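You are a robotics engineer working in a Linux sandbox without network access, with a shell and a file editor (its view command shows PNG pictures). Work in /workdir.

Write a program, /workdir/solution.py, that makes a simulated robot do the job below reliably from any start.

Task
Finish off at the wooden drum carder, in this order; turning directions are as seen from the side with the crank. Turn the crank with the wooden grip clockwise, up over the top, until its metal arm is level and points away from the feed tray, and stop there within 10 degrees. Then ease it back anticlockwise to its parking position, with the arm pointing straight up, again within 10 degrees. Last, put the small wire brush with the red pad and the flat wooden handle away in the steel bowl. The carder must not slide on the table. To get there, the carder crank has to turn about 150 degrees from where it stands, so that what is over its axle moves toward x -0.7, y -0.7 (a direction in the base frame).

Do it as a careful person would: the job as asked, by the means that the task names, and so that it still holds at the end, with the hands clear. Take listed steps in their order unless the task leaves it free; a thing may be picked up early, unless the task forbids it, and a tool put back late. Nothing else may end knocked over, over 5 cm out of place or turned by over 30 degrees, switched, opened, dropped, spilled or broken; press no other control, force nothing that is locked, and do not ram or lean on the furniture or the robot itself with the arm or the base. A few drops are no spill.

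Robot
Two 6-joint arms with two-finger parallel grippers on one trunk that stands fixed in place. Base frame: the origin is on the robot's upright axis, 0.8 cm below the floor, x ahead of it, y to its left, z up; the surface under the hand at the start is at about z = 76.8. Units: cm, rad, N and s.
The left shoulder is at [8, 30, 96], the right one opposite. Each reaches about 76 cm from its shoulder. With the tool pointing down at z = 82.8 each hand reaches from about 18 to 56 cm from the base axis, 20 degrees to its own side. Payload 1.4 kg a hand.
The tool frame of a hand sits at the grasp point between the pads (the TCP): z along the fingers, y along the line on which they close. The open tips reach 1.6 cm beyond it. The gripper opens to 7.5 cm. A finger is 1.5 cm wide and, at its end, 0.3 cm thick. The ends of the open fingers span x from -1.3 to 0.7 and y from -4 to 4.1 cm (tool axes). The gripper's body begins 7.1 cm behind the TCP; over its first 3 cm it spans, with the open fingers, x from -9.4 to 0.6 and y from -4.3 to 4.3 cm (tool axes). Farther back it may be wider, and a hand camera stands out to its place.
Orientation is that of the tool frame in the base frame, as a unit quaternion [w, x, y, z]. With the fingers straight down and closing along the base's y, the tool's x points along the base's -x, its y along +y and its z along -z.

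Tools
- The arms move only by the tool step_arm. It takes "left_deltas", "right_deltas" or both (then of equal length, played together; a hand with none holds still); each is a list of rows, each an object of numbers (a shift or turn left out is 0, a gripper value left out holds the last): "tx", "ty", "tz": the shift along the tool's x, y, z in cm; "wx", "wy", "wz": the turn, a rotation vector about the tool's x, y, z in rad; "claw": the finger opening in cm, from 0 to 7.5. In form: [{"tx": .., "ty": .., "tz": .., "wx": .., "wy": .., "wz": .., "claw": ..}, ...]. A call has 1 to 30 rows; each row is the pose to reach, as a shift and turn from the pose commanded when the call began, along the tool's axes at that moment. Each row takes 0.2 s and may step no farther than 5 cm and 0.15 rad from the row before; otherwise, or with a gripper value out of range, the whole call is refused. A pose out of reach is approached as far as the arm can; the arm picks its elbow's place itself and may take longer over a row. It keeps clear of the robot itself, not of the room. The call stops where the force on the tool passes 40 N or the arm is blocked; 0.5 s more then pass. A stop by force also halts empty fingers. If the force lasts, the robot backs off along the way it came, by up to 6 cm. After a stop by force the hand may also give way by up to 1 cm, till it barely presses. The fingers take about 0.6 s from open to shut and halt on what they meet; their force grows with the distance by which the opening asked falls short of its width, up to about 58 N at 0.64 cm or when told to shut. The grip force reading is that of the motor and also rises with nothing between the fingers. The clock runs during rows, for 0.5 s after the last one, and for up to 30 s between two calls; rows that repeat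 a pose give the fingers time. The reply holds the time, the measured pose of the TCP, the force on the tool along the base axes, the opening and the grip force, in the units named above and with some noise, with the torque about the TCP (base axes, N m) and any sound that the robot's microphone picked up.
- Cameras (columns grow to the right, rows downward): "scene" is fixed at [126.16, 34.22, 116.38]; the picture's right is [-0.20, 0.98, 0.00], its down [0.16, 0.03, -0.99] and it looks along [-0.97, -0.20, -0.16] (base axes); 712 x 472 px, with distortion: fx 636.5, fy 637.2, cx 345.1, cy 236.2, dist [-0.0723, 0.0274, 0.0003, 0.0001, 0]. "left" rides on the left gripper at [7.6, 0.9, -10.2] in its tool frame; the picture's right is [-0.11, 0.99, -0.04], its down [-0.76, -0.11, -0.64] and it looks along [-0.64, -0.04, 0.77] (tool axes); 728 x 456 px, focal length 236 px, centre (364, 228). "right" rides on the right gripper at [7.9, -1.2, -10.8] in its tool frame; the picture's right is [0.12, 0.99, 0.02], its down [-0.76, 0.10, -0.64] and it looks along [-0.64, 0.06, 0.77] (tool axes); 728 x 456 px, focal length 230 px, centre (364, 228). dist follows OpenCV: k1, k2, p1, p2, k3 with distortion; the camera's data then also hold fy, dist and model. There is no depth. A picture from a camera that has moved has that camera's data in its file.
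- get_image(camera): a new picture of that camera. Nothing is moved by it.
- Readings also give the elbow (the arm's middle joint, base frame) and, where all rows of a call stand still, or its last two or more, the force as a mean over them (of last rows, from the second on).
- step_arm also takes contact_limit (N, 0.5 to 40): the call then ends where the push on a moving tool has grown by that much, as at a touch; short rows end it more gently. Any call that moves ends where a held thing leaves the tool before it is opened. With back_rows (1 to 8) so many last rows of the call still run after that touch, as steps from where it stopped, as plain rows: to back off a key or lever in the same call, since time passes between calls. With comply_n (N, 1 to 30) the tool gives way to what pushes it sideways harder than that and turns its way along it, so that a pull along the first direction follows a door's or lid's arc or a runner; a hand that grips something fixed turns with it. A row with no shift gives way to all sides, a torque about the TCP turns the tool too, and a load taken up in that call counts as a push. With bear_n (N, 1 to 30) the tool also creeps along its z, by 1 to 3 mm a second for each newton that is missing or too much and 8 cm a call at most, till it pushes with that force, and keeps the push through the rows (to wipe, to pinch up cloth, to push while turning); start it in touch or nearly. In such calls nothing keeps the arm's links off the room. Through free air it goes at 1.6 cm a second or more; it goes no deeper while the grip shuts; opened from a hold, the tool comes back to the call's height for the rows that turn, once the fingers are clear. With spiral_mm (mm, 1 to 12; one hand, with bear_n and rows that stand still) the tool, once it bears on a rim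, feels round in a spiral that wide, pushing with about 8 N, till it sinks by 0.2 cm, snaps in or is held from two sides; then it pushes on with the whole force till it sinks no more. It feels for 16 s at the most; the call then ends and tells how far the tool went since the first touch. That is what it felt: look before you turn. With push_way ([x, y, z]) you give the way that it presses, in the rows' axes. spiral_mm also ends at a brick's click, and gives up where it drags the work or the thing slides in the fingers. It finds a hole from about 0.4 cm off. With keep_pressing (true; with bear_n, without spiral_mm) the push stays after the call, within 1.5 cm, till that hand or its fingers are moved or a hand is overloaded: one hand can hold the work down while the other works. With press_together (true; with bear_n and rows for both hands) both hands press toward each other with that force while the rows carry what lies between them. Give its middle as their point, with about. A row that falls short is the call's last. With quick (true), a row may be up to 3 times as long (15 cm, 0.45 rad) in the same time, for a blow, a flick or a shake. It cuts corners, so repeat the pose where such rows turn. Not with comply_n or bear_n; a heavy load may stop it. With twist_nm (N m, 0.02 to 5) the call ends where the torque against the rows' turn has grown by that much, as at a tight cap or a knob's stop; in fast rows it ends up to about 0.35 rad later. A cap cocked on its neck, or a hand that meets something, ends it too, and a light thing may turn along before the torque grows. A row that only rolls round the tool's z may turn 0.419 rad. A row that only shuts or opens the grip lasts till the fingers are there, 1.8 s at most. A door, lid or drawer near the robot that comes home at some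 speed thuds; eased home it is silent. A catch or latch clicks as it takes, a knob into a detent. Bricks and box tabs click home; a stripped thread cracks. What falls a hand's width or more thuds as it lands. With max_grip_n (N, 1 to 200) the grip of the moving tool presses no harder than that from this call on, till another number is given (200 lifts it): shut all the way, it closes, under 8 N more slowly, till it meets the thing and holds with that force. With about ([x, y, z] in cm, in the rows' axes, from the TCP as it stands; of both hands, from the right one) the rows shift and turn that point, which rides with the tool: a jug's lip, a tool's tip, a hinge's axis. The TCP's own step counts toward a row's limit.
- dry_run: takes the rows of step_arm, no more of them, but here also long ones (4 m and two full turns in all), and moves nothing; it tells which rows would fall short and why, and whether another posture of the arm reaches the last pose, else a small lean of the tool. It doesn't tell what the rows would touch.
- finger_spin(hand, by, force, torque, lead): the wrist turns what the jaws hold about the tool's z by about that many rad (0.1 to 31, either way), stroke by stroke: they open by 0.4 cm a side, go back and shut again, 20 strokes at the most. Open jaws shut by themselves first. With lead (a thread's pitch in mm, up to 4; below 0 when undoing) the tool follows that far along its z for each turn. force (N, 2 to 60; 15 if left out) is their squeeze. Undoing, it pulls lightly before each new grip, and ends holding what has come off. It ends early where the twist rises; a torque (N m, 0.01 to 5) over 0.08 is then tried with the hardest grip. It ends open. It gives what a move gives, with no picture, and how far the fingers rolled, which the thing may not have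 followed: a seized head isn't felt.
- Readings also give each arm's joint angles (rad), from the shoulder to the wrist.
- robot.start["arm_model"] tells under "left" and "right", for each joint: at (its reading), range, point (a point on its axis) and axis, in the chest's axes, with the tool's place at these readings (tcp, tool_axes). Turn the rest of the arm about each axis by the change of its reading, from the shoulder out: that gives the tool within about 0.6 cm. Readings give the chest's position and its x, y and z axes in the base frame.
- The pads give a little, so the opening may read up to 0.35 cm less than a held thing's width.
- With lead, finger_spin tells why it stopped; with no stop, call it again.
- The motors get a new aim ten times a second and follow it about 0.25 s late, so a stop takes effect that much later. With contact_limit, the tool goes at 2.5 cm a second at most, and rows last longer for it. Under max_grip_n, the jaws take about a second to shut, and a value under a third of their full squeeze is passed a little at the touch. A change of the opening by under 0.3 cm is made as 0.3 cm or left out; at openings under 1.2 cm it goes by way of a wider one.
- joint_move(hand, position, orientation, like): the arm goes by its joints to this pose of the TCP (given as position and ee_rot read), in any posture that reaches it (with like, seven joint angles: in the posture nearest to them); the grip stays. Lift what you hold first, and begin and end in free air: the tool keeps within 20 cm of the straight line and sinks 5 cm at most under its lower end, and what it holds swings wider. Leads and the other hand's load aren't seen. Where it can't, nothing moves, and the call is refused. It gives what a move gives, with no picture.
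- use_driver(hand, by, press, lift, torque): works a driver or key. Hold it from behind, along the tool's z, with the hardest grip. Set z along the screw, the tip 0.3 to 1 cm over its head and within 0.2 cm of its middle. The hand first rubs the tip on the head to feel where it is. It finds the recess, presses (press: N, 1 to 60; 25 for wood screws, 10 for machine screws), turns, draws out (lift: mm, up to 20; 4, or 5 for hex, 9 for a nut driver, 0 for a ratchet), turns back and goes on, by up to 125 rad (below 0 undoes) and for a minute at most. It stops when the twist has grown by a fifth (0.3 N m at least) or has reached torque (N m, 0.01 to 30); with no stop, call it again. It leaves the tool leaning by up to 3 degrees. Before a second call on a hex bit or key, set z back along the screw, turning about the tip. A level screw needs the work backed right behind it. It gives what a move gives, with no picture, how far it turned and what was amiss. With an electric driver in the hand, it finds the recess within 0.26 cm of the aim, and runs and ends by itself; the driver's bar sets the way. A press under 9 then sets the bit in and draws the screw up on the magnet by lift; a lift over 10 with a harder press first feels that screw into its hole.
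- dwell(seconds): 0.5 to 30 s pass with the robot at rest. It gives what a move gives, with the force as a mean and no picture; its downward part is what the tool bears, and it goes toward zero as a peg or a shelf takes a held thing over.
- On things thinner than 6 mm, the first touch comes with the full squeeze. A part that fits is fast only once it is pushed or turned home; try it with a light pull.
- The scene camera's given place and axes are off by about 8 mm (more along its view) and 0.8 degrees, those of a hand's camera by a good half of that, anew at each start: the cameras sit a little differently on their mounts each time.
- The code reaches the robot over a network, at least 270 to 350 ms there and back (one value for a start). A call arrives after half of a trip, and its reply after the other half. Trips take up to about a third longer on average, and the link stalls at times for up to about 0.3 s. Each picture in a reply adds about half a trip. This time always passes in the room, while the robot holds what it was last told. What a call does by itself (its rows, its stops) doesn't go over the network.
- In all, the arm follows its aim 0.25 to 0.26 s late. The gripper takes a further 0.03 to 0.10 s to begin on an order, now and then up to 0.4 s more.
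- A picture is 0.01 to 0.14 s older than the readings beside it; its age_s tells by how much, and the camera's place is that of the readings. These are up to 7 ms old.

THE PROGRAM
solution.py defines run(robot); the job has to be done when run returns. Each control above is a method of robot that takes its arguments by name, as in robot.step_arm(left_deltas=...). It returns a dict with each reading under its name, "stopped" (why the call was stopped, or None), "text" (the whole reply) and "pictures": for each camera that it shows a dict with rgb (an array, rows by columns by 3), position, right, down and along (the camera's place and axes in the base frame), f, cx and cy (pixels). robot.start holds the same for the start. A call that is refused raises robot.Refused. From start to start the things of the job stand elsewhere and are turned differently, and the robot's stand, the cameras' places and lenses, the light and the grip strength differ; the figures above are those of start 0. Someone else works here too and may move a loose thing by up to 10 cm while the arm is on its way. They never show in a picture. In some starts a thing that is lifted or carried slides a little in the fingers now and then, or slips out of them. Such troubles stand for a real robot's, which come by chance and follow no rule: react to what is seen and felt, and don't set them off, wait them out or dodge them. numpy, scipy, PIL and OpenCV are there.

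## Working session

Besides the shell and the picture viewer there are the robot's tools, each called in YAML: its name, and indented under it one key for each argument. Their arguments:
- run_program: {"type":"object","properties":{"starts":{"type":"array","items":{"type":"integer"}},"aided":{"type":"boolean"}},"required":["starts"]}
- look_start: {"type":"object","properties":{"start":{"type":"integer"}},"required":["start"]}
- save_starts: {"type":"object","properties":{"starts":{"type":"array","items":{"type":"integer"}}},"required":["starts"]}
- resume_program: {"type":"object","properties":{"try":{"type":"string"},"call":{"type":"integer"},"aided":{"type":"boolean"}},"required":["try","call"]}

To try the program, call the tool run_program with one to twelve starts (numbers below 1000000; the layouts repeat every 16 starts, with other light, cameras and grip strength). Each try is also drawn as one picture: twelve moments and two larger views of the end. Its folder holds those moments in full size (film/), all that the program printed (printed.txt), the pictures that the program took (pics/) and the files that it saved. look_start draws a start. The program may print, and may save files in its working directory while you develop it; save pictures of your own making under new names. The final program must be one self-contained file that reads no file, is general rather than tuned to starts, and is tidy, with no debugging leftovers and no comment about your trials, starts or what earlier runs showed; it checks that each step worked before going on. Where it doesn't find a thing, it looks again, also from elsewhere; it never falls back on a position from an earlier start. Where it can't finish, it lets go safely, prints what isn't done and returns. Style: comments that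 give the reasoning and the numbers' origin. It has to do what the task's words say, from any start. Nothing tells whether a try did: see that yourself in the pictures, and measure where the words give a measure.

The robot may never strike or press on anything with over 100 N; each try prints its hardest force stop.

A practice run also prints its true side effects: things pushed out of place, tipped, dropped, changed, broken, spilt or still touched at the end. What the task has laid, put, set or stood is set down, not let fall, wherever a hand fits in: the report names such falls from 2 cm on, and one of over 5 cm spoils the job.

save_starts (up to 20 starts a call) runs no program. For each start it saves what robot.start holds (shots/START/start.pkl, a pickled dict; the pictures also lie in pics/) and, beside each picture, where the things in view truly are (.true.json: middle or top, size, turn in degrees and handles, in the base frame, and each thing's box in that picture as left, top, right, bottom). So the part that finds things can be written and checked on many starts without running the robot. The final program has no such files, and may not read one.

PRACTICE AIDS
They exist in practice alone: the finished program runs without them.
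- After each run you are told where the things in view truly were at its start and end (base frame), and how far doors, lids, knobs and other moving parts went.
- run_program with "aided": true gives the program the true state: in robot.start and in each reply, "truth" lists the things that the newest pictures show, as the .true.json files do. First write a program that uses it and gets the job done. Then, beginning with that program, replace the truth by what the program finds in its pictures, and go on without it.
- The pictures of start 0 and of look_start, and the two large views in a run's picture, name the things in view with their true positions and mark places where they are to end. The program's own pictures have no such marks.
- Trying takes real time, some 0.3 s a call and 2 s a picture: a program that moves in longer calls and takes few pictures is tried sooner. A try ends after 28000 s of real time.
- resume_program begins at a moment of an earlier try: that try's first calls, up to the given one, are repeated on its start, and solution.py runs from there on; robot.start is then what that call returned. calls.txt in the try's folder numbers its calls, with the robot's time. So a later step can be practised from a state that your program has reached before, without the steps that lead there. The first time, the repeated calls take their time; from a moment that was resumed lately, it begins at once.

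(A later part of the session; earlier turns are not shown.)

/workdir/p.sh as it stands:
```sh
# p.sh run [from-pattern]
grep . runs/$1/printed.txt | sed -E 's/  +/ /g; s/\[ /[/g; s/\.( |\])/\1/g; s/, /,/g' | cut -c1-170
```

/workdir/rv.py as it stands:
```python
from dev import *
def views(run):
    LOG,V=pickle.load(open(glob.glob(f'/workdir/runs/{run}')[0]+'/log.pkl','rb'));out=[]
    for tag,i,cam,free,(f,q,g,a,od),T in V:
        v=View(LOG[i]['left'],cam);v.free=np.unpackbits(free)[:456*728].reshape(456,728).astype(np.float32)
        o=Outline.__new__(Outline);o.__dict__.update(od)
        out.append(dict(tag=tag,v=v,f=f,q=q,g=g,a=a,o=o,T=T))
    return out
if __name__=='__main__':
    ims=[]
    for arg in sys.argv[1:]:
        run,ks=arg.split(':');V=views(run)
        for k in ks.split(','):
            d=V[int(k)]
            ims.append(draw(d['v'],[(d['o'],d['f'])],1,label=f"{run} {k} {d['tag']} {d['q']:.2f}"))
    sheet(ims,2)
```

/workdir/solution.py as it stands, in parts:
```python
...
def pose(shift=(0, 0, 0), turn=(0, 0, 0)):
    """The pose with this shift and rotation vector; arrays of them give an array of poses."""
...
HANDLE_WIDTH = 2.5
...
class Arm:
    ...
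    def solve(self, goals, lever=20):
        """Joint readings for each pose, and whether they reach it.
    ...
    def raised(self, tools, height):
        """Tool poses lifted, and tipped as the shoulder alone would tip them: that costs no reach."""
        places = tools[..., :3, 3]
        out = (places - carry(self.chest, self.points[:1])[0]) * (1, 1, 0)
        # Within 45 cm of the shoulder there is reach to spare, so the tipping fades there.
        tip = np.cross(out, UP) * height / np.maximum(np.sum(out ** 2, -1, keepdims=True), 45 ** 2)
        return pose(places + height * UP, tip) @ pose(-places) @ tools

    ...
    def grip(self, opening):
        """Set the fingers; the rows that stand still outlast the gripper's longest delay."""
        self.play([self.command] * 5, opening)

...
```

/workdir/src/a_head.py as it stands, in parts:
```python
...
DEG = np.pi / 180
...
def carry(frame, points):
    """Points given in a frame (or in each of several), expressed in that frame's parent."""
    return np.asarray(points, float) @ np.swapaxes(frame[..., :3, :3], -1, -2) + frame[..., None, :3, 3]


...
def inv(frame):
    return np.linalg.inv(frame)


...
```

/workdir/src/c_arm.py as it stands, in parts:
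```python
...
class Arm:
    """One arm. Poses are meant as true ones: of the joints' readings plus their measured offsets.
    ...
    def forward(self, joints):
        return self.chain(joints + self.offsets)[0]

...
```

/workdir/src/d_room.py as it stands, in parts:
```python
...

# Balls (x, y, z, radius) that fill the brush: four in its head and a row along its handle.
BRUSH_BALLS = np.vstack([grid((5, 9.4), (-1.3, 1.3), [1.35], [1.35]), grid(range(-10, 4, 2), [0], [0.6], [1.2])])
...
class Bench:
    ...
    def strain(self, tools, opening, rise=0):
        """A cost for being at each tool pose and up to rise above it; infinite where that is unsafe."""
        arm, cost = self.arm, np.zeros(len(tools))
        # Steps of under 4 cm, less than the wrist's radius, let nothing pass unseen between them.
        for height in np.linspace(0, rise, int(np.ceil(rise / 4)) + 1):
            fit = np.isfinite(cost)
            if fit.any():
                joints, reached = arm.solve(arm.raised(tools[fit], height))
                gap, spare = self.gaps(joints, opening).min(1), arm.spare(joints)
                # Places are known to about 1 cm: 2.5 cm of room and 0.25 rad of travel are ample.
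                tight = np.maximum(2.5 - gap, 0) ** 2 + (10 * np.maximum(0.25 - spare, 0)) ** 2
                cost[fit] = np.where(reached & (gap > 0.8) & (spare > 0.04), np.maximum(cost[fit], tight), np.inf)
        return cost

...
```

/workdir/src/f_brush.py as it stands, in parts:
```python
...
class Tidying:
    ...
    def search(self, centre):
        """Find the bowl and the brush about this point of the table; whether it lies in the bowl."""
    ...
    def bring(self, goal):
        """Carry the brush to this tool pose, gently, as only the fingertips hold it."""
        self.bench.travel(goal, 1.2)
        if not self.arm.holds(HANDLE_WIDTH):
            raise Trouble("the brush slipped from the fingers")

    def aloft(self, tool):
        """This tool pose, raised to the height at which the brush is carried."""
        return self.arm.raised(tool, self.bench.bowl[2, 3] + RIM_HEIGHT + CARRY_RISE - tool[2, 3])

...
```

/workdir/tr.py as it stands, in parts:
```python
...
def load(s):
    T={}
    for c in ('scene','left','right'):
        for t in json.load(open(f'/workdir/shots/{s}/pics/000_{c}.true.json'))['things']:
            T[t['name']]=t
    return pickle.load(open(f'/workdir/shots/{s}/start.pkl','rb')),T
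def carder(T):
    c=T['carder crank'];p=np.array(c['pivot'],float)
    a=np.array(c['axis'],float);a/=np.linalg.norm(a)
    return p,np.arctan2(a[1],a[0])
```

```bash
cd /workdir && cat src/f_brush.py; cat shove.py; cat t29.py
```

```text
# ---------------------------------------------------------------- the brush and the bowl

# 1.5 cm to spare on either side of the handle, and still narrow enough to work beside the bowl.
HALF_OPEN = 5.5
# From this far above the grasp the camera sees the whole brush between the fingers.
HOVER_RISE = 10
# The brush is longer than the bowl is wide: it rests with its head's end at the far edge of the flat
# bottom and its handle on the rim, and BOWL_WALL gives the slope between those two.
RESTING = pose((4.8, 0, 0.9), (0, 30 * DEG, 0)) @ pose((-BRUSH_LENGTH / 2, 0, 0))
# Carried this far above that, it clears the rim even if it swings head down in the fingers.
CARRY_RISE = 14.5
# Lying on its 1.5 cm wires, the board slopes down to the handle's end.
ON_WIRES = pose((0, 0, 1.15), (0, -6 * DEG, 0))
# Someone may move a thing by 10 cm; two sightings of one place differ by less than 2.5 cm.
SAME_PLACE = 2.5
STRAY = 10 + SAME_PLACE


def grasps():
    """Ways to hold the handle by its edges, as tool poses in the brush's frame, each with a cost.

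    They lie just behind the head, near the centre of weight. A canted hand gets one finger less far
    down the handle's edge. Over the handle the camera tips away from the bowl's rim, so that is best.
    """
    seats = ((0, -2.5), (0, -4), (np.pi, -0.5), (np.pi, -2.5))
    for (yaw, along), lean, cant in itertools.product(seats, (-16, -8, 0, 10, 20, 35), range(-24, 25, 6)):
        tips = pose((along, 0, 0.1), (cant * DEG, 0, 0)) @ pointing((0, 0, 0), yaw, (90 - lean) * DEG)
        # The middle of the fingers' ends lies at (-0.3, 0, 1.6) in the tool's frame.
        yield tips @ pose((0.3, 0, -1.6)), (cant / 8) ** 2 + (lean / 30) ** 2 + 3 * bool(yaw)


def resting_places(bowl):
    """Poses of the brush in the bowl, each with a cost for the cant it must roll out of when let go."""
    for yaw, cant in grid(range(0, 360, 15), range(-30, 31, 10)) * DEG:
        on_edge = pose((0, 0, 2 * abs(np.sin(cant))), (cant, 0, 0))
        yield pose(bowl[:3, 3], yaw * UP) @ RESTING @ on_edge, (cant / (15 * DEG)) ** 2


def find_bowl(view, guess, spread):
    """As View.find, for the bowl in either look. It is round, so its pose is left unturned."""
    bowl, share = best_fit(view.find(look, guess, spread, 0, 0.6, 1.5 * DEG) for look in (LIT_BOWL, SHADED_BOWL))
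    return pose(bowl[:3, 3]), share


def verdict(shift, share):
    """What a fit this far from a thing's last place tells: it is "there", "moved" or "hidden"."""
    if shift < SAME_PLACE:
        return "there" if share > CONFIRMED else "hidden"
    return "moved" if share > FOUND else "hidden"


class Tidying:
    """Puts the brush in the bowl. Either may be moved meanwhile, and the brush may slip."""

    def __init__(self, arm, carder):
        self.arm, self.bench = arm, Bench(arm, carder)
        # How the brush was last seen: its outline, how it lies in a level frame, and that frame.
        self.outline = self.lie = self.spot = None
        # The latest spot of this run from which the hand had room to get it into the bowl.
        self.roomy_spot = None
        # How it is to lie in the bowl's frame.
        self.rest = None

    @property
    def brush(self):
        return self.spot @ self.lie

    def search(self, centre):
        """Find the bowl and the brush about this point of the table; whether it lies in the bowl."""
        bench = self.bench
        view = bench.look_at(centre + RIM_HEIGHT / 2 * UP)
        area = pose(centre, turn_of(bench.carder))
        bowl, share = find_bowl(view, area, 26)
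        if share > FOUND:
            bench.bowl = bowl
        elif bench.bowl is None:
            raise Trouble("the bowl is not to be seen")
        for outline, lie in ((BRUSH, np.eye(4)), (BRUSH_BACK, ON_WIRES)):
            _, share_inside = view.find(outline.moved(RESTING), bench.bowl, 3, np.pi, 1, 8 * DEG)
            spot, share = view.find(outline.moved(lie), area, 24, np.pi, 0.6, 1.5 * DEG)
            if share_inside > max(share, FOUND):
                return True
            if share > FOUND:
                self.outline, self.lie, self.spot = outline, lie, levelled(spot)
                return False
        raise Trouble("the brush is not to be seen")

    def survey(self, likely=None):
        """As search: first at a likely place, then all over the table on the crank's side."""
        centres = list(carry(self.bench.carder, [(4, 26, 0), (18, 26, 0), (-10, 26, 0), (4, 14, 0), (4, 36, 0)]))
        if likely is not None:
            centres.insert(0, likely[:3, 3])
        for centre in centres[:-1]:
            with suppress(Trouble):
                return self.search(centre)
        return self.search(centres[-1])

    def plan_placing(self, grasp):
        """The cost and pose of the best resting place for this grasp; less turning is better."""
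        places, costs = map(np.array, zip(*resting_places(self.bench.bowl)))
        costs += 0.4 * np.abs(turn_of(places @ inv(self.brush))[:, 2])
        costs += self.bench.strain(places @ grasp, HANDLE_WIDTH + 1, CARRY_RISE)
        return costs.min(), places[costs.argmin()]

    def plan_picking(self):
        """The grasp that is best for taking the brush and for laying it in the bowl together.

        If it has come to lie where none does both, this is one for taking it back to a roomy spot.
        """
        holds, costs = map(np.array, zip(*grasps()))
        costs += self.bench.strain(self.brush @ holds, HALF_OPEN, HOVER_RISE)
        least, best = np.inf, None
        for k in np.argsort(costs):
            if costs[k] >= least:
                break
            total = costs[k] + self.plan_placing(holds[k])[0]
            if total < least:
                least, best = total, holds[k]
        if best is not None:
            self.roomy_spot = self.spot
            return best
        if self.roomy_spot is not None:
            costs += self.bench.strain(self.roomy_spot @ self.lie @ holds, HALF_OPEN, HOVER_RISE)
            if np.isfinite(costs.min()):
                return holds[costs.argmin()]
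        raise Trouble("the hand has no room to take the brush and lay it down")

    def see_brush(self):
        """Look at the brush from close by, and return the verdict."""
        view, outline = self.arm.look(), self.outline.moved(self.lie)
        near = view.find(outline, self.spot, 2, 5 * DEG, 0.5, 2 * DEG)
        anywhere = view.find(outline, self.spot, STRAY, np.pi, 0.5, 2 * DEG)
        # With the pad in the hand's shadow the handle also fits end for end, so the old place has a lead.
        spot, share = anywhere if anywhere[1] > near[1] + 0.15 else near
        ends = carry(np.array([self.spot, spot]), [(BRUSH_LENGTH / 2, 0, 0), (-BRUSH_LENGTH / 2, 0, 0)])
        sighting = verdict(np.linalg.norm((ends[1] - ends[0])[:, :2], axis=1).max(), share)
        if sighting != "hidden":
            self.spot = levelled(spot)
        return sighting

    def hover(self):
        """Bring the open fingers just over the handle, anew if it moves, and return the grasp."""
        for _ in range(5):
            grasp = self.plan_picking()
            self.bench.travel(self.arm.raised(self.brush @ grasp, HOVER_RISE))
            sighting = self.see_brush()
            if sighting == "hidden":
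                raise Trouble("the brush is no longer under the hand")
            if sighting == "there":
                self.bench.travel(pose(4.3 * UP) @ self.brush @ grasp, 1.5)
                if self.see_brush() != "moved":
                    self.arm.settle(pose(4.3 * UP) @ self.brush @ grasp)
                    return grasp
        raise Trouble("the brush does not stay in its place")

    def pick(self):
        arm = self.arm
        arm.grip(HALF_OPEN)
        grasp = self.hover()
        # The handle is only 1.2 cm thick, less than the camera can be trusted for: feel for the table.
        if not arm.touch_down(self.brush @ grasp, 2.8):
            raise Trouble("the fingers did not meet the table")
        if self.see_brush() == "moved":
            raise Trouble("the brush has been moved from between the fingers")
        # Shutting in two goes lets the hand, still pressing lightly, sink as deep as it can.
        arm.grip(HANDLE_WIDTH + 0.8)
        arm.grip(0)
        if not arm.holds(HANDLE_WIDTH):
            raise Trouble("the fingers missed the brush's handle")
        # The pads centre the handle and square it, so only the place along it can differ from the plan.
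        self.bench.grasp = pose(((inv(self.brush) @ arm.tool - grasp)[0, 3], 0, 0)) @ grasp
        self.bring(arm.raised(arm.tool, 4))

    def bring(self, goal):
        """Carry the brush to this tool pose, gently, as only the fingertips hold it."""
        self.bench.travel(goal, 1.2)
        if not self.arm.holds(HANDLE_WIDTH):
            raise Trouble("the brush slipped from the fingers")

    def aloft(self, tool):
        """This tool pose, raised to the height at which the brush is carried."""
        return self.arm.raised(tool, self.bench.bowl[2, 3] + RIM_HEIGHT + CARRY_RISE - tool[2, 3])

    def look_past_brush(self):
        view = self.arm.look()
        handle = grid((-BRUSH_LENGTH / 2, 3), (-HANDLE_WIDTH / 2, HANDLE_WIDTH / 2), [0.6])
        view.hide(carry(self.arm.tool @ inv(self.bench.grasp), handle))
        return view

    def aim(self):
        """Choose how the brush is to lie in the bowl."""
        cost, place = self.plan_placing(self.bench.grasp)
        if not np.isfinite(cost):
            raise Trouble("the hand has no room to lay the brush in the bowl")
        self.rest = inv(self.bench.bowl) @ place

    def over_bowl(self, height):
        return self.arm.raised(self.bench.bowl @ self.rest @ self.bench.grasp, height)

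    def see_bowl(self):
        """Look at the bowl past the held brush, and return the verdict."""
        bowl, share = find_bowl(self.look_past_brush(), self.bench.bowl, STRAY)
        sighting = verdict(apart(bowl, self.bench.bowl), share)
        if sighting != "hidden":
            self.bench.bowl = bowl
        return sighting

    def sight_bowl(self):
        """As see_bowl, from a place near the way where the rim shows beside the fingers and the brush."""
        arm, bench = self.arm, self.bench
        view, over = self.look_past_brush(), self.over_bowl(CARRY_RISE)
        tools = pose(grid(range(-21, 22, 3), range(-21, 22, 3), [0])) @ over
        rims = carry(arm.tool @ inv(tools) @ bench.bowl, SHADED_BOWL.points)
        # Another tenth of the rim in view is worth a detour of 3 cm.
        worth = view.sample(view.free, view.project(rims)).mean((1, 2))
        worth -= (apart(tools, arm.tool) + apart(tools, over)) / 30
        joints, reached = arm.solve(tools)
        usable = reached & (arm.spare(joints) > 0.04) & (bench.gaps(joints, arm.opening, bench.grasp).min(1) > 2)
        for _ in range(4):
            if not usable.any():
                break
            vantage = tools[usable][worth[usable].argmax()]
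            self.bring(vantage)
            sighting = self.see_bowl()
            if sighting != "hidden":
                return sighting
            usable &= apart(tools, vantage) > 7
        raise Trouble("the bowl is not to be seen from above")

    def descend(self):
        """Lower the brush into the bowl's mouth, unless the bowl moves; returns the last sighting."""
        for height in (CARRY_RISE, RIM_HEIGHT + 1, 5):
            self.bring(self.over_bowl(height))
            sighting = self.see_bowl()
            if sighting == "moved":
                break
        return sighting

    def place(self):
        arm, sighting = self.arm, None
        for _ in range(4):
            self.aim()
            self.bring(self.aloft(arm.tool))
            # Found unmoved after it did not show from right above, the bowl is only hard to see there.
            only_dim = self.sight_bowl() == "there" and sighting == "hidden"
            self.aim()
            sighting = self.descend()
            if sighting == "there" or (sighting == "hidden" and only_dim):
                if not arm.touch_down(self.over_bowl(0), 3.4):
                    raise Trouble("the brush did not meet the bowl")
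                return self.let_go()
        raise Trouble("the bowl does not stay in its place")

    def let_go(self):
        """Open just enough to free the handle, which leaves room in the bowl, and rise clear."""
        self.bench.grasp = None
        self.arm.grip(min(self.arm.opening + 2, WIDE_OPEN))
        self.arm.move(self.aloft(self.arm.tool), 2)
        self.arm.grip(WIDE_OPEN)

    def back_off(self):
        """Free the hand. A held brush is set down at the roomy spot or, failing that, where it is."""
        arm, grasp = self.arm, self.bench.grasp
        if grasp is not None and arm.holds(HANDLE_WIDTH):
            source = self.roomy_spot @ self.lie @ grasp
            with suppress(Trouble):
                for goal in (self.aloft(arm.tool), self.aloft(source), arm.raised(source, 4)):
                    self.bring(goal)
            height = arm.tool[2, 3] - source[2, 3]
            with suppress(Trouble):
                if arm.holds(HANDLE_WIDTH):
                    arm.touch_down(pose(-height * UP) @ arm.tool, height)
        if not arm.holds(WIDE_OPEN):
            self.let_go()

    def put_away(self):
        if not self.survey():
            self.pick()
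            self.place()
            if not self.survey(self.bench.bowl):
                raise Trouble("the brush lies beside the bowl")



# dev only: set the brush down at a tight spot once, to test taking it from there
_place=Tidying.place;ONCE=[];TARGET=[];_plan=Tidying.plan_picking
import io,contextlib
def plan(s):
    if ONCE: return _plan(s)
    b=s.bench;at=s.spot;H,C=map(np.array,zip(*grasps()))
    if not TARGET:
        rng=np.random.default_rng(int(abs(s.arm.offsets[3])*1e6));best=(-1,at)
        for i in range(24):
            d=unit(rng.normal(size=3)*(.3,.7,0)+(1,0,0))*rng.uniform(7,13);s.spot=pose(d)@at@pose(turn=UP*rng.normal()*.2);s.roomy_spot=at
            B=carry(s.spot,BRUSH_BALLS[:,:3])
            if np.linalg.norm(carry(inv(b.bowl),B)[:,:2],axis=1).min()<8.5: continue
            if not np.isfinite((b.strain(s.spot@H,5.5,10)+b.strain(at@H,5.5,10)).min()): continue
            with suppress(Trouble),contextlib.redirect_stdout(io.StringIO()):
                k=b.strain((s.spot@_plan(s))[None],5.5,10)[0]
                if k>best[0]: best=k,s.spot
        TARGET.extend(best);s.spot=at
    s.roomy_spot=at
    return H[(b.strain(TARGET[1]@H,5.5,10)+b.strain(at@H,5.5,10)+C).argmin()]
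def place(s):
    if ONCE: return _place(s)
    g=TARGET[1]@s.bench.grasp;ONCE.append(1)
    s.bring(pose(1.5*UP)@g);s.arm.touch_down(g,1.5);s.let_go()
    print('SHOVED',round(TARGET[0],1),tru(BR),tru(BO),ca());raise Trouble('test')
Tidying.place=place;Tidying.plan_picking=plan
_kp=Crank.keep_parked;KN=[]
def kp(s):
    print('strayed? before',ca())
    if not KN and s.carder[1,3]>-9:
        KN.append(1);s.find();s.set_to((-28 if s.carder[0,3]>66.5 else 25)*DEG,False)
    _kp(s)
Crank.keep_parked=kp
from rv import *
import re
class R:
    def __init__(s,st): s.start=st
r=sys.argv[1];V=views(r);st,T=load(int(r.split('start')[-1])%16);arm=Arm(R(st),'left')
txt=open(f'runs/{r}/printed.txt').read()
arm.offsets=np.array(re.search(r'offs \[(.*?)\]',txt)[1].split(),float)*DEG
b=Bench(arm,[d for d in V if d['tag']=='carder see'][0]['g'])
c=pickle.load(open(f'runs/{r}/calls.pkl','rb'));call={int(m[2]):int(m[1]) for m in re.finditer(r'c(\d+) #(\d+)',txt)}
for k in range(11,len(V)):
    a,e=(V[i]['T']['wooden crank grip']['now'] for i in(k-1,k))
    if abs(a-e)>.5 and 'carder' not in V[k-1]['tag']:
        print(call[k-1],call[k],V[k]['tag'],a,e,V[k]['T']['carder crank']['now'])
        J=np.array([np.array(x['left_joint angles'])[arm.real] for x in c[call[k-1]-2:call[k]] if x['time_s']]);g=b.gaps(J,5.5);g[:,[0,7]]=9;print('  ',g.min(1),g.argmin(1))
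```

```bash
cd /workdir && export OMP_NUM_THREADS=1 && sh p.sh 022_start96 | cut -c1-200 | tail -50; python3 t29.py 022_start96; cat harness.py
```

```text
c222 #66 bowl see_bowl s12.5 q=0.72 vis=0.39 [57.5 26.1 81.8][-41 -0 -0] TRUE [58.2,26.3,81.5] -148.0 0
c222 see_bowl there PIV 1
c223 bring PIV -0
c224 #67 bowl see_bowl s12.5 q=0.43 vis=0.49 [58.4 26.1 81.2][81 -0 -0] TRUE [58.2,26.3,81.5] -148.0 0
c224 #68 bowl see_bowl s12.5 q=0.74 vis=0.49 [57.8 26.3 81.5][33 -1 -1] TRUE [58.2,26.3,81.5] -148.0 0
c224 see_bowl there PIV -0
c232 touch_down True [0.05 -0.1 1.3 ] TRUE [61.2,28.9,84.9] -136.0 29 TRUE [58.2,26.2,81.5] -148.0 0
c233 MOVED wire flick brush [61.2,28.9,84.9] [61.5,29.6,84.6]
c233 grip 4.32 -> 4.33 TRUE [61.5,29.6,84.6] -134.0 37
c235 grip 7.5 -> 7.49 TRUE [61.5,29.6,84.6] -134.0 37
c237 #69 bowl search s26 q=0.75 vis=1.00 [56.8 26.3 81.2][143 1 -0] TRUE [58.2,26.2,81.5] -148.0 0
c237 #70 bowl search s26 q=0.84 vis=1.00 [56.8 26.3 81.3][-149 1 1] TRUE [58.2,26.2,81.5] -148.0 0
c237 #71 brush search s3 q=0.89 vis=1.00 [59.9 29.9 84.8][-134 37 4] TRUE [61.5,29.6,84.6] -134.0 37
c237 #72 brush search s24 q=0.52 vis=1.00 [65.2 26.3 78.3][-168 0 -0] TRUE [61.5,29.6,84.6] -134.0 37
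Done: putting the brush in the bowl.
strayed? before 2.1
c239 #73 carder see s3 q=0.83 vis=0.96 [-2.1 0.6 0.3][-0 0 -1] 
c239 see True 0.58/0.25 at 1.4 TRUE 2.1
c240 #74 carder see s3 q=0.84 vis=0.97 [-2.1 0.6 0.3][-0 0 -2] 
c240 see True 0.57/0.25 at 1.7 TRUE 2.1
c242 #75 carder see s3 q=0.83 vis=0.60 [-2.2 0.9 0.2][-0 0 -0] 
c242 see True 0.65/0.24 at 1.8 TRUE 2.1
c246 grip 0 -> 2.58 TRUE [61.5,29.6,84.6] -134.0 37
c247 #76 carder see s3 q=0.72 vis=0.42 [-2.2 0.8 0.2][-0 0 -0] 
c247 see True 0.64/0.24 at 1.8 TRUE 1.9
c256 turn_to 23.6 TRUE 22.3 open 2.58 offs [0 0.18 0.3 5.16 -0.23 -1.18]
c257 #77 carder see s3 q=0.76 vis=0.51 [-1.8 0.9 0.3][0 -0 -1] 
c257 see True 0.64/0.23 at 22.2 TRUE 22.3
c263 turn_to 23.8 TRUE 23.8 open 2.58 offs [0 0.18 0.3 5.16 -0.23 -1.18]
c265 grip 7.5 -> 7.49 TRUE [61.5,29.6,84.6] -134.0 37
c267 #78 carder see s3 q=0.83 vis=0.64 [-1.7 0.9 0.4][-0 -0 -1] 
c267 see True 0.64/0.25 at 23.7 TRUE 23.8
c269 #79 carder see s3 q=0.85 vis=0.86 [-1.8 0.8 0.3][0 0 -1] 
c269 see True 0.63/0.28 at 23.7 TRUE 23.8
The crank has strayed by 24 degrees; parking it again.
c270 #80 carder see s3 q=0.84 vis=0.86 [-1.8 0.7 0.3][0 0 -1] 
c270 see True 0.63/0.28 at 23.6 TRUE 23.8
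c272 #81 carder see s3 q=0.83 vis=0.64 [-2.1 0.9 0.1][-0 -0 -0] 
c272 see True 0.63/0.21 at 23.9 TRUE 23.8
c276 grip 0 -> 2.58 TRUE [61.5,29.6,84.6] -134.0 37
c277 #82 carder see s3 q=0.79 vis=0.55 [-2.1 0.8 0.2][-0 -0 -0] 
c277 see True 0.64/0.26 at 23.2 TRUE 23.6
c288 turn_to 0.9 TRUE 1.9 open 2.58 offs [0 0.18 0.3 5.16 -0.23 -1.18]
c289 #83 carder see s3 q=0.75 vis=0.43 [-2.2 0.8 0.2][-0 0 -1] 
c289 see True 0.64/0.20 at 1.6 TRUE 1.9
c291 grip 7.5 -> 7.45 TRUE [61.5,29.6,84.6] -134.0 37
c293 #84 carder see s3 q=0.82 vis=0.59 [-1.9 0.8 0.4][-0 0 -1] 
c293 see True 0.65/0.25 at 1.6 TRUE 1.9
Done: seeing that the crank is still parked.
END [500.3,293] TRUE [61.5,29.6,84.6] -134.0 37 TRUE [58.2,26.2,81.5] -148.0 0
160 188 bowl search -65.4 -186.2 -42.1
   [2.91 2.87 2.74 2.74 5.54 9.   7.48 7.43 6.75 4.54 4.96 5.02 5.04 5.1  5.09 5.03 4.66 4.27 3.91 3.39 3.07 2.98 2.99 2.7  2.63 2.52 6.76 6.72 9.  ] [ 9  9  2  2  2  0  1  8  8 10 12 12 12 12 12  2  2  2  2  2  2  2  2  2  2 17  8  8  0]
209 218 bowl see_bowl -186.2 -191.5 -42.1
   [2.29 2.22 1.91 2.32 1.67 5.25 2.74 6.13 3.87] [ 1  1  1  1 23  8  8  9  9]


import pickle,traceback,time
np.set_printoptions(suppress=True,precision=2,linewidth=220)
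TRUTH={};LOG=[];VIEWS=[];NOW=[0,0,None]
def true_carder(T):
    c=T['carder crank'];yaw=np.arctan2(c['axis'][1],c['axis'][0])
    return pose(c['pivot'],(yaw+np.pi/2)*UP)@pose((0,-1.7,-13.5))
def fmt(x): return f"{x[:3,3].round(1)}{Rotation.from_matrix(x[:3,:3]).as_euler('ZYX',degrees=True).round(0)}"
def tru(n):
    t=TRUTH.get(n);return f"TRUE {t['centre']} {t.get('yaw')} {t.get('tilt')}" if t else ''
BR,BO='wire flick brush','steel mixing bowl'
_find=View.find
def find(v,o,g,*a):
    f,q=_find(v,o,g,*a);n=len(o.points)
    tag='carder' if o is CARDER else 'bowl' if o in(LIT_BOWL,SHADED_BOWL) else 'brush' if n==len(BRUSH.points) else 'back'
    who=[x.name for x in traceback.extract_stack() if x.name not in('<genexpr>','best_fit','find_bowl','find')][-1]
    VIEWS.append((f'{tag} {who}',len(LOG)-1,v.camera,np.packbits(v.free>0),(f,q,g,a,o.__dict__),dict(TRUTH)))
    c=f
    if tag in('brush','back'):
        ref=(BRUSH if tag=='brush' else BRUSH_BACK).points
        R=Rotation.align_vectors(o.points-o.points.mean(0),ref-ref.mean(0))[0]
        c=f@pose(o.points.mean(0),R.as_rotvec())@pose(-ref.mean(0))@pose((0,0,1.35))
    if tag=='bowl': c=f@pose((0,0,4.7))
    if tag=='carder' and TRUTH: c=inv(true_carder(TRUTH))@f
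    vis=v.sample(v.free,v.project(carry(f,o.points))[None]).mean()
    print(f'c{NOW[1]} #{len(VIEWS)-1} {tag} {who} s{a[0]} q={q:.2f} vis={vis:.2f}',fmt(c),tru(BO) if tag=='bowl' else tru(BR) if tag!='carder' else '')
    return f,q
View.find=find
def after(cls,name,say):
    old=getattr(cls,name)
    def new(s,*a,**k):
        r=old(s,*a,**k);print(f'c{NOW[1]}',name,say(s,r,*a));return r
    setattr(cls,name,new)
def ca(): return round(-40-TRUTH['carder crank']['now'],1) if TRUTH else ''
_match=View.match
def match(v,o,f,s):
    r=_match(v,o,f,s)
    if o is CRANK:
        k=r.argmax();NOW[2]=f'{r[k]:.2f}/{np.roll(r,-k)[30:-30].max():.2f} '
    return r
View.match=match
after(Crank,'see',lambda s,r:f'{r} {NOW[2]}at {(s.angle or 0)/DEG:.1f} TRUE {ca()}')
after(Crank,'turn_to',lambda s,r,g:f'{s.angle/DEG:.1f} TRUE {ca()} open {s.arm.opening} offs {s.arm.offsets/DEG}')
after(Arm,'touch_down',lambda s,r,g,a:f'{r} {s.tool[:3,3]-g[:3,3]} {tru(BR)} {tru(BO)}')
after(Arm,'grip',lambda s,r,o:f'{o} -> {s.opening} {tru(BR)}')
after(Tidying,'plan_picking',lambda s,r:fmt(r))
after(Tidying,'aim',lambda s,r:fmt(s.rest)+' grasp '+fmt(s.bench.grasp))
after(Tidying,'bring',lambda s,r,g:f"PIV {TRUTH[BR]['tilt']-np.arccos((s.arm.tool@inv(s.bench.grasp))[2,2])/DEG if TRUTH else 0:.0f}")
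after(Tidying,'see_bowl',lambda s,r:f"{r} PIV {TRUTH[BR]['tilt']-np.arccos((s.arm.tool@inv(s.bench.grasp))[2,2])/DEG if TRUTH else 0:.0f}")
class Rec:
    def __init__(s,r):
        s.r=r;s.start=r.start;s.Refused=r.Refused;s.calls=[];s.take(r.start);NOW[1]=0
    def take(s,r):
        t=r.get('truth');NOW[0]=r.get('time_s',NOW[0]);NOW[1]+=1
        if t:
            for x in (t['things'] if isinstance(t,dict) else t):
                o=TRUTH.get(x['name'])
                if o and 'centre' in x and 'crank' not in x['name'] and 'fleece' not in x['name'] and np.linalg.norm(np.subtract(o['centre'],x['centre']))>.6 and (x['name']!=BR or r.get('left_grip_width',2)>3): print(f'c{NOW[1]} MOVED',x['name'],o['centre'],x['centre'])
                TRUTH[x['name']]=x
        s.calls.append({k:r.get(k) for k in('time_s','left_position','left_ft_force','left_grip_width','left_joint angles')})
        if r.get('pictures'): LOG.append(r['pictures'])
        if r.get('stopped'): print(f'c{NOW[1]} STOPPED',r['stopped'],tru(BR))
        for l in r['text'].split('\n'):
            if any(k in l for k in('reach','sound','heard','clear')): print(f'c{NOW[1]} TEXT',l[:200])
        return r
    def __getattr__(s,n): return lambda **k:s.take(getattr(s.r,n)(**k))
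_run=run
def run(robot):
    rec=Rec(robot)
    try: _run(rec)
    except Exception: print(traceback.format_exc())
    print('END',NOW[:2],tru(BR),tru(BO))
    pickle.dump((LOG,VIEWS),open('log.pkl','wb'));pickle.dump(rec.calls,open('calls.pkl','wb'))
    print('\n'*3000)
```

```bash
cd /workdir && export OMP_NUM_THREADS=1 && sh p.sh 022_start96 | cut -c1-200 | awk '/^c15[0-9]|^c16|^c17|^c18|Backing/' | tail -32; python3 - <<'E'
from rv import *
import re
class R:
    def __init__(s,st): s.start=st
r='022_start96';V=views(r);st,T=load(0);arm=Arm(R(st),'left')
txt=open(f'runs/{r}/printed.txt').read()
arm.offsets=np.array(re.search(r'offs \[(.*?)\]',txt)[1].split(),float)*DEG
car=[d for d in V if d['tag']=='carder see'][0]['g']
c=pickle.load(open(f'runs/{r}/calls.pkl','rb'))
for k in list(range(156,190))+list(range(206,220)):
    x=c[k]
    if x['time_s']:
        J=np.array(x['left_joint angles'])[arm.real];t=inv(car)@arm.forward(J)
        print(k+1,t[:3,3].round(1),'x',t[:3,0].round(2),'z',t[:3,2].round(2),'cam',carry(t,[arm.mount[:3,3]])[0].round(1),x['left_ft_force'],x['left_grip_width'])
E
```

```text
c16 grip 0 -> 2.58 TRUE [42.2,8.6,78.1] -148.0 0
c17 #6 carder see s3 q=0.67 vis=0.83 [-2.1 0.5 0.3][-0 0 -2] 
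c17 see True 0.61/0.31 at 59.3 TRUE 59.6
Backing off: test.
Backing off: the fingers missed the brush's handle.
Backing off: the fingers missed the brush's handle.
c159 touch_down True [0.21 -0.09 0.64] TRUE [50.2,0.7,78.1] -156.0 0 TRUE [58.2,26.3,81.5] -148.0 0
c160 #49 brush see_brush s2 q=0.64 vis=0.85 [47.8 0 78.2][-156 1 -0] TRUE [50.2,0.7,78.1] -156.0 0
c160 #50 brush see_brush s12.5 q=0.66 vis=0.93 [48 0.1 78.2][-156 1 1] TRUE [50.2,0.7,78.1] -156.0 0
c161 MOVED wire flick brush [50.2,0.7,78.1] [50.5,0.1,78.1]
c161 grip 3.3 -> 3.27 TRUE [50.5,0.1,78.1] -159.0 0
c162 grip 0 -> 2.32 TRUE [50.6,-0.2,78.2] -157.0 0
c163 bring PIV -1
Backing off: the hand has no room to lay the brush in the bowl.
c165 bring PIV -1
c167 bring PIV -1
c169 bring PIV -1
c183 touch_down True [0.57 -0.45 0.37] TRUE [50.2,3.3,78.3] -157.0 3 TRUE [58.2,26.3,81.5] -148.0 0
c184 grip 4.32 -> 4.33 TRUE [50.2,3.3,78.1] -157.0 0
c186 grip 7.5 -> 7.49 TRUE [50.2,3.3,78.1] -157.0 0
c188 #51 bowl search s26 q=0.75 vis=0.86 [56.5 26.1 81.2][-129 0 0] TRUE [58.2,26.3,81.5] -148.0 0
c188 #52 bowl search s26 q=0.77 vis=0.86 [56.9 26 81 ][63 -1 -0] TRUE [58.2,26.3,81.5] -148.0 0
c188 #53 brush search s3 q=0.18 vis=1.00 [57.6 24.9 83.7][3 34 -1] TRUE [50.2,3.3,78.1] -157.0 0
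c188 #54 brush search s24 q=0.89 vis=1.00 [48.3 3.2 78.5][-157 -0 1] TRUE [50.2,3.3,78.1] -157.0 0
c189 grip 5.5 -> 5.51 TRUE [50.2,3.3,78.1] -157.0 0
c189 plan_picking [-2.4 -0.5 1.6][-2 -8 -162]
157 [-8.9 14.9  2. ] x [-0.75  0.32 -0.57] z [ 0.53 -0.22 -0.82] cam [-19.6  20.5   5.8] [-0.4, -1.3, 4.7] 5.47
158 [-8.8 15.   1.9] x [-0.75  0.32 -0.57] z [ 0.53 -0.22 -0.82] cam [-19.5  20.5   5.7] [-0.1, -0.5, 5.6] 5.47
159 [-8.8 15.   1.9] x [-0.75  0.32 -0.57] z [ 0.53 -0.22 -0.82] cam [-19.5  20.5   5.7] [-1.0, -0.2, 6.9] 5.47
160 [-8.7 15.   1.8] x [-0.75  0.32 -0.58] z [ 0.53 -0.22 -0.82] cam [-19.4  20.5   5.6] [0.9, -3.5, 8.8] 5.47
162 [-8.8 14.5  1.7] x [-0.75  0.32 -0.58] z [ 0.53 -0.24 -0.81] cam [-19.4  20.2   5.5] [-1.1, -0.9, 5.6] 3.27
163 [-8.8 14.5  1.7] x [-0.75  0.32 -0.58] z [ 0.53 -0.24 -0.81] cam [-19.4  20.2   5.5] [-0.3, -0.6, 4.9] 2.32
164 [-8.8 14.9  4.7] x [-0.75  0.28 -0.6 ] z [ 0.53 -0.28 -0.8 ] cam [-19.5  20.8   8.1] [6.8, -7.6, -3.0] 2.32
165 [-17.2  15.3  23.5] x [-0.72  0.07 -0.69] z [ 0.56 -0.53 -0.64] cam [-28.   21.9  24.3] [3.7, -5.9, 1.8] 2.32
166 [-8.7 14.7 23.8] x [-0.71  0.04 -0.7 ] z [ 0.57 -0.54 -0.61] cam [-19.5  21.3  24.2] [3.6, -5.9, 3.3] 2.32
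167 [-7.7 16.2 23.6] x [-0.71  0.06 -0.7 ] z [ 0.57 -0.53 -0.63] cam [-18.5  22.7  24.2] [0.3, -2.1, -1.3] 2.32
168 [-6.8 17.5 22.6] x [-0.71  0.06 -0.71] z [ 0.58 -0.53 -0.62] cam [-17.7  24.   23.1] [5.5, -6.1, 1.7] 2.32
169 [-2.4 21.8 13.5] x [-0.74  0.27 -0.61] z [ 0.54 -0.29 -0.79] cam [-13.1  27.6  16.7] [-7.2, 4.2, -1.4] 2.32
170 [-6.7 18.   5.3] x [-0.75  0.29 -0.6 ] z [ 0.53 -0.28 -0.8 ] cam [-17.4  23.8   8.7] [-5.5, 3.8, 0.4] 2.32
171 [-6.7 18.   5.2] x [-0.75  0.29 -0.6 ] z [ 0.53 -0.28 -0.8 ] cam [-17.4  23.9   8.6] [-4.2, 4.2, -0.2] 2.32
172 [-6.7 17.8  5.1] x [-0.75  0.28 -0.6 ] z [ 0.53 -0.28 -0.8 ] cam [-17.4  23.6   8.4] [-4.3, 4.9, -0.2] 2.32
173 [-6.7 17.6  4.9] x [-0.75  0.28 -0.6 ] z [ 0.53 -0.29 -0.8 ] cam [-17.4  23.5   8.2] [2.0, -0.8, 1.0] 2.32
174 [-6.6 17.5  4.7] x [-0.75  0.27 -0.6 ] z [ 0.53 -0.29 -0.79] cam [-17.3  23.3   8. ] [-4.0, 3.0, 1.8] 2.32
175 [-6.5 17.4  4.3] x [-0.75  0.27 -0.6 ] z [ 0.53 -0.29 -0.79] cam [-17.3  23.3   7.6] [0.6, 1.2, 1.0] 2.32
176 [-6.6 17.4  3.9] x [-0.75  0.27 -0.6 ] z [ 0.53 -0.29 -0.79] cam [-17.3  23.3   7.2] [0.5, 0.3, 0.9] 2.32
177 [-6.6 17.4  3.5] x [-0.75  0.27 -0.6 ] z [ 0.53 -0.29 -0.79] cam [-17.3  23.2   6.8] [0.7, 0.1, 1.9] 2.32
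178 [-6.6 17.3  3.1] x [-0.75  0.27 -0.6 ] z [ 0.53 -0.29 -0.79] cam [-17.3  23.2   6.4] [0.3, -0.1, 1.9] 2.32
179 [-6.5 17.3  2.6] x [-0.75  0.27 -0.6 ] z [ 0.53 -0.29 -0.79] cam [-17.3  23.2   5.9] [-0.6, 0.2, 1.0] 2.32
180 [-6.5 17.3  2.3] x [-0.75  0.27 -0.6 ] z [ 0.53 -0.29 -0.79] cam [-17.3  23.2   5.6] [0.4, -0.5, 4.4] 2.32
181 [-6.6 17.3  2.2] x [-0.75  0.27 -0.6 ] z [ 0.53 -0.29 -0.79] cam [-17.3  23.2   5.5] [-0.9, 0.2, 2.6] 2.32
182 [-6.6 17.3  2.2] x [-0.75  0.27 -0.6 ] z [ 0.53 -0.29 -0.79] cam [-17.3  23.1   5.5] [-0.8, 0.8, 7.1] 2.32
183 [-6.6 17.2  1.9] x [-0.75  0.27 -0.6 ] z [ 0.53 -0.29 -0.79] cam [-17.3  23.1   5.2] [-1.3, 0.2, 5.2] 2.32
184 [-6.6 17.2  1.9] x [-0.75  0.28 -0.6 ] z [ 0.53 -0.29 -0.79] cam [-17.3  23.1   5.1] [-1.4, 1.1, 7.2] 2.32
185 [-6.7 16.6  2. ] x [-0.74  0.26 -0.62] z [ 0.54 -0.32 -0.78] cam [-17.4  22.6   5. ] [-0.3, -1.5, 5.6] 4.33
186 [-6.5 16.4 23.1] x [-0.7  -0.02 -0.72] z [ 0.59 -0.59 -0.55] cam [-17.3  23.   22.8] [5.9, -5.3, 2.0] 4.33
187 [-6.5 16.5 23. ] x [-0.7  -0.02 -0.72] z [ 0.59 -0.59 -0.55] cam [-17.3  23.   22.7] [4.0, -2.1, 0.7] 7.49
188 [ 0.4 33.9 28.3] x [-0.41  0.87 -0.26] z [ 0.11 -0.24 -0.96] cam [-3.  43.3 36. ] [-5.1, 1.5, -3.6] 7.49
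190 [ 0.3 33.8 28.3] x [-0.41  0.87 -0.26] z [ 0.11 -0.24 -0.96] cam [-3.  43.3 36. ] [-4.8, 0.7, -4.0] 5.51
207 [-2.1 14.8  2.7] x [-0.89  0.43  0.13] z [-0.25 -0.23 -0.94] cam [-6.1 21.2 12.9] [-4.1, 2.1, 2.6] 5.47
208 [-2.1 14.8  2.7] x [-0.89  0.43  0.13] z [-0.25 -0.23 -0.94] cam [-6.1 21.2 12.9] [5.9, -2.5, 2.7] 5.51
209 [-2.1 14.8  2.7] x [-0.89  0.43  0.13] z [-0.25 -0.23 -0.94] cam [-6.1 21.2 12.8] [7.6, -3.0, 2.5] 5.51
211 [-2.  14.8  2.4] x [-0.89  0.43  0.13] z [-0.25 -0.23 -0.94] cam [-6.  21.2 12.5] [-4.5, 1.4, 2.6] 3.31
212 [-2.1 14.7  2.8] x [-0.89  0.43  0.13] z [-0.25 -0.24 -0.94] cam [-6.  21.2 12.9] [5.4, -1.4, 3.6] 2.36
213 [-2.2 14.8  5.8] x [-0.89  0.44  0.09] z [-0.23 -0.29 -0.93] cam [-6.4 21.8 15.4] [9.5, -4.7, -0.6] 2.32
214 [ 2.4 18.8 23. ] x [-0.89  0.43 -0.12] z [-0.16 -0.55 -0.82] cam [-2.4 28.3 29.8] [1.0, -0.5, -1.9] 2.32
215 [-1.8 15.3 23.1] x [-0.89  0.43 -0.12] z [-0.16 -0.56 -0.82] cam [-6.6 24.8 29.8] [-1.9, 2.0, -0.5] 2.32
217 [ 5.6 20.2 22.2] x [-0.93  0.21 -0.29] z [ 0.17 -0.44 -0.88] cam [-2.9 27.1 28.4] [-0.1, 0.7, -1.4] 2.32
218 [ 5.3 18.5 22.2] x [-0.85 -0.03 -0.53] z [ 0.51 -0.3  -0.81] cam [-6.1 22.2 26. ] [6.5, -3.4, 2.0] 2.32
220 [22.6 26.7 23.2] x [-0.84 -0.04 -0.54] z [ 0.52 -0.3  -0.8 ] cam [11.1 30.3 26.9] [-5.3, 0.2, -1.2] 2.32
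```

```bash
cd /workdir && python3 - <<'E'
p='src/f_brush.py';s=open(p).read()
s=s.replace('''    def look_past_brush(self):''','''    def bring_over(self, tool):
        """Carry the brush aloft over this tool pose, or as little farther out as clears the crank's grip."""
        bench = self.bench
        tools = pose(np.outer((0, 3, 6, 9), bench.carder[:3, 1])) @ self.aloft(tool)
        gaps = bench.gaps(self.arm.solve(tools)[0], HANDLE_WIDTH, bench.grasp).min(1)
        self.bring(tools[np.minimum(gaps, AMPLE_ROOM).argmax()])

    def look_past_brush(self):''')
s=s.replace("self.bring(self.aloft(arm.tool))","self.bring_over(arm.tool)")
s=s.replace('''                for goal in (self.aloft(arm.tool), self.aloft(source), arm.raised(source, 4)):
                    self.bring(goal)
''','''                self.bring_over(arm.tool)
                self.bring_over(source)
                self.bring(arm.raised(source, 4))
''')
open(p,'w').write(s)
p='src/d_room.py';s=open(p).read()
s=s.replace('''# Balls (x, y, z, radius) that fill the brush''','''# Places are known to about 1 cm, so this much room beside a thing is ample.
AMPLE_ROOM = 2.5
# Balls (x, y, z, radius) that fill the brush''')
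s=s.replace('''                # Places are known to about 1 cm: 2.5 cm of room and 0.25 rad of travel are ample.
                tight = np.maximum(2.5 - gap, 0) ** 2''','''                # A joint with 0.25 rad of travel left can follow any correction that the camera asks for.
                tight = np.maximum(AMPLE_ROOM - gap, 0) ** 2''')
open(p,'w').write(s)
E
cat src/*.py harness.py shove.py > solution.py; python3 -c "import ast;ast.parse(open('solution.py').read())"; awk 'length>120' src/*.py; grep -n "AMPLE_ROOM\|bring_over" src/*.py
```

```text
src/d_room.py:4:AMPLE_ROOM = 2.5
src/d_room.py:66:                tight = np.maximum(AMPLE_ROOM - gap, 0) ** 2 + (10 * np.maximum(0.25 - spare, 0)) ** 2
src/f_brush.py:184:    def bring_over(self, tool):
src/f_brush.py:189:        self.bring(tools[np.minimum(gaps, AMPLE_ROOM).argmax()])
src/f_brush.py:250:            self.bring_over(arm.tool)
src/f_brush.py:274:                self.bring_over(arm.tool)
src/f_brush.py:275:                self.bring_over(source)
```

run_program:
  starts: [96,80,64]
  aided: true

```text
start 96: the program ran to its end; ended at 323 s after 160 calls; force stops 0; side effects: none; picture: runs/023_start96/film.png
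truly, at the start (base frame, cm): carder crank middle [66.7, -0.7, 91.6], turned to -100.0 degrees (shut 0.0, open 360.0); wire flick brush middle [42.2, 8.6, 78.1], turned -148.0 degrees; steel mixing bowl middle [58.2, 26.3, 81.5], turned -148.0 degrees; doffer pin middle [33.0, -39.5, 77.7], turned 10.0 degrees; white packing brush middle [55.0, -29.8, 79.6], turned -60.0 degrees; flat screwdriver middle [26.7, -55.5, 78.4], turned 4.0 degrees; wooden crank grip middle [66.0, 6.9, 94.5], turned to -0.0 degrees (shut 0.0, open 360.0); carding drum middle [75.6, -11.8, 90.3], turned to -100.0 degrees (shut 0.0, open 360.0)
truly, at the end (base frame, cm): carder crank middle [65.3, -2.2, 92.9], turned to -42.5 degrees (shut 0.0, open 360.0); wire flick brush middle [51.7, 5.0, 78.1], turned -155.0 degrees; steel mixing bowl middle [58.2, 26.3, 81.5], turned -148.0 degrees; doffer pin middle [33.0, -39.5, 77.7], turned 10.0 degrees; flat screwdriver middle [26.7, -55.5, 78.4], turned 4.0 degrees; wooden crank grip middle [61.3, 1.8, 98.8], turned to -113.3 degrees (shut 0.0, open 360.0); sponge middle [5.0, -76.0, 92.2]; white packing brush middle [55.0, -29.8, 79.6], turned -60.0 degrees
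truly, parts that move: carder crank turns from 0 (shut) to 360 (open) degrees: -100 at the start, -100 to 48.7 on the way, -42.5 at the end; wooden crank grip turns from 0 (shut) to 360 (open) degrees: -0 at the start, -149.6 to -0 on the way, -113.3 at the end; carding drum turns from 0 (shut) to 360 (open) degrees: -100 at the start, -100 to 48.7 on the way, -42.5 at the end; kitchen scale tare button slides from 0 (shut) to 2 (open) mm: -0 at the start, -0 to -0 on the way, -0 at the end; small carding roller turns from 0 (shut) to 360 (open) degrees: 26.8 at the start, -13.1 to 26.8 on the way, 9.2 at the end

start 80: the program ran to its end; ended at 513 s after 276 calls; force stops 0; side effects: none; picture: runs/023_start80/film.png
truly, at the start (base frame, cm): carder crank middle [66.7, -0.7, 91.6], turned to -100.0 degrees (shut 0.0, open 360.0); wire flick brush middle [42.2, 8.6, 78.1], turned -148.0 degrees; steel mixing bowl middle [58.2, 26.3, 81.5], turned -148.0 degrees; doffer pin middle [33.0, -39.5, 77.7], turned 10.0 degrees; white packing brush middle [55.0, -29.8, 79.6], turned -60.0 degrees; flat screwdriver middle [26.7, -55.5, 78.4], turned 4.0 degrees; wooden crank grip middle [66.0, 6.9, 94.5], turned to -0.0 degrees (shut 0.0, open 360.0); carding drum middle [75.6, -11.8, 90.3], turned to -100.0 degrees (shut 0.0, open 360.0)
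truly, at the end (base frame, cm): carder crank middle [65.5, -2.7, 92.9], turned to -41.6 degrees (shut 0.0, open 360.0); wire flick brush middle [62.2, 28.4, 84.5], turned -153.0 degrees; steel mixing bowl middle [58.1, 26.3, 81.5], turned -147.0 degrees; wooden crank grip middle [61.4, 1.3, 98.8], turned to -34.6 degrees (shut 0.0, open 360.0); doffer pin middle [33.0, -39.5, 77.7], turned 10.0 degrees; flat screwdriver middle [26.7, -55.5, 78.4], turned 4.0 degrees; carding drum middle [75.8, -12.1, 90.4], turned to -41.6 degrees (shut 0.0, open 360.0); drum carder middle [85.9, -2.5, 88.6], turned -132.0 degrees; small carding roller middle [89.3, -3.5, 91.4], turned to 11.2 degrees (shut 0.0, open 360.0); white packing brush middle [55.0, -29.8, 79.6], turned -60.0 degrees; rust and gold wool fleece middle [94.7, 8.9, 86.9], its own corners [[96.3, 24.7, 87.0], [79.4, 5.7, 86.7], [93.2, -6.8, 86.9], [110.2, 12.3, 86.9]], 100% lying open; idler pulley middle [79.7, -28.5, 90.3], turned to 39.9 degrees (shut 0.0, open 360.0)
truly, parts that move: carder crank turns from 0 (shut) to 360 (open) degrees: -100 at the start, -100 to 50.1 on the way, -41.6 at the end; wooden crank grip turns from 0 (shut) to 360 (open) degrees: -0 at the start, -150.4 to -0 on the way, -34.6 at the end; carding drum turns from 0 (shut) to 360 (open) degrees: -100 at the start, -100 to 50.1 on the way, -41.6 at the end; kitchen scale tare button slides from 0 (shut) to 2 (open) mm: -0 at the start, -0 to -0 on the way, -0 at the end; small carding roller turns from 0 (shut) to 360 (open) degrees: 26.8 at the start, -13.4 to 26.8 on the way, 11.2 at the end; idler pulley turns from 0 (shut) to 360 (open) degrees: 39.9 at the start, 39.9 to 39.9 on the way, 39.9 at the end

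start 64: the program ran to its end; ended at 346 s after 178 calls; force stops 0; side effects: none; picture: runs/023_start64/film.png
truly, at the start (base frame, cm): carder crank middle [66.7, -0.7, 91.6], turned to -100.0 degrees (shut 0.0, open 360.0); wire flick brush middle [42.2, 8.6, 78.1], turned -148.0 degrees; steel mixing bowl middle [58.2, 26.3, 81.5], turned -148.0 degrees; doffer pin middle [33.0, -39.5, 77.7], turned 10.0 degrees; white packing brush middle [55.0, -29.8, 79.6], turned -60.0 degrees; flat screwdriver middle [26.7, -55.5, 78.4], turned 4.0 degrees; wooden crank grip middle [66.0, 6.9, 94.5], turned to -0.0 degrees (shut 0.0, open 360.0); carding drum middle [75.6, -11.8, 90.3], turned to -100.0 degrees (shut 0.0, open 360.0)
truly, at the end (base frame, cm): carder crank middle [65.5, -2.0, 92.8], turned to -49.9 degrees (shut 0.0, open 360.0); wire flick brush middle [55.8, 2.7, 78.1], turned -150.0 degrees; steel mixing bowl middle [58.2, 26.3, 81.5], turned -148.0 degrees; doffer pin middle [33.0, -39.5, 77.7], turned 10.0 degrees; flat screwdriver middle [26.7, -55.5, 78.4], turned 4.0 degrees; wooden crank grip middle [62.0, 2.6, 98.7], turned to -377.1 degrees (shut 0.0, open 360.0); sponge middle [5.0, -76.0, 92.2]; white packing brush middle [55.0, -29.8, 79.6], turned -60.0 degrees
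truly, parts that move: carder crank turns from 0 (shut) to 360 (open) degrees: -100 at the start, -100 to 49.9 on the way, -49.9 at the end; wooden crank grip turns from 0 (shut) to 360 (open) degrees: -0 at the start, -377.1 to -0 on the way, -377.1 at the end; carding drum turns from 0 (shut) to 360 (open) degrees: -100 at the start, -100 to 49.9 on the way, -49.9 at the end; kitchen scale tare button slides from 0 (shut) to 2 (open) mm: -0 at the start, -0 to -0 on the way, -0 at the end; small carding roller turns from 0 (shut) to 360 (open) degrees: 26.8 at the start, -13.4 to 26.8 on the way, 13.4 at the end
```

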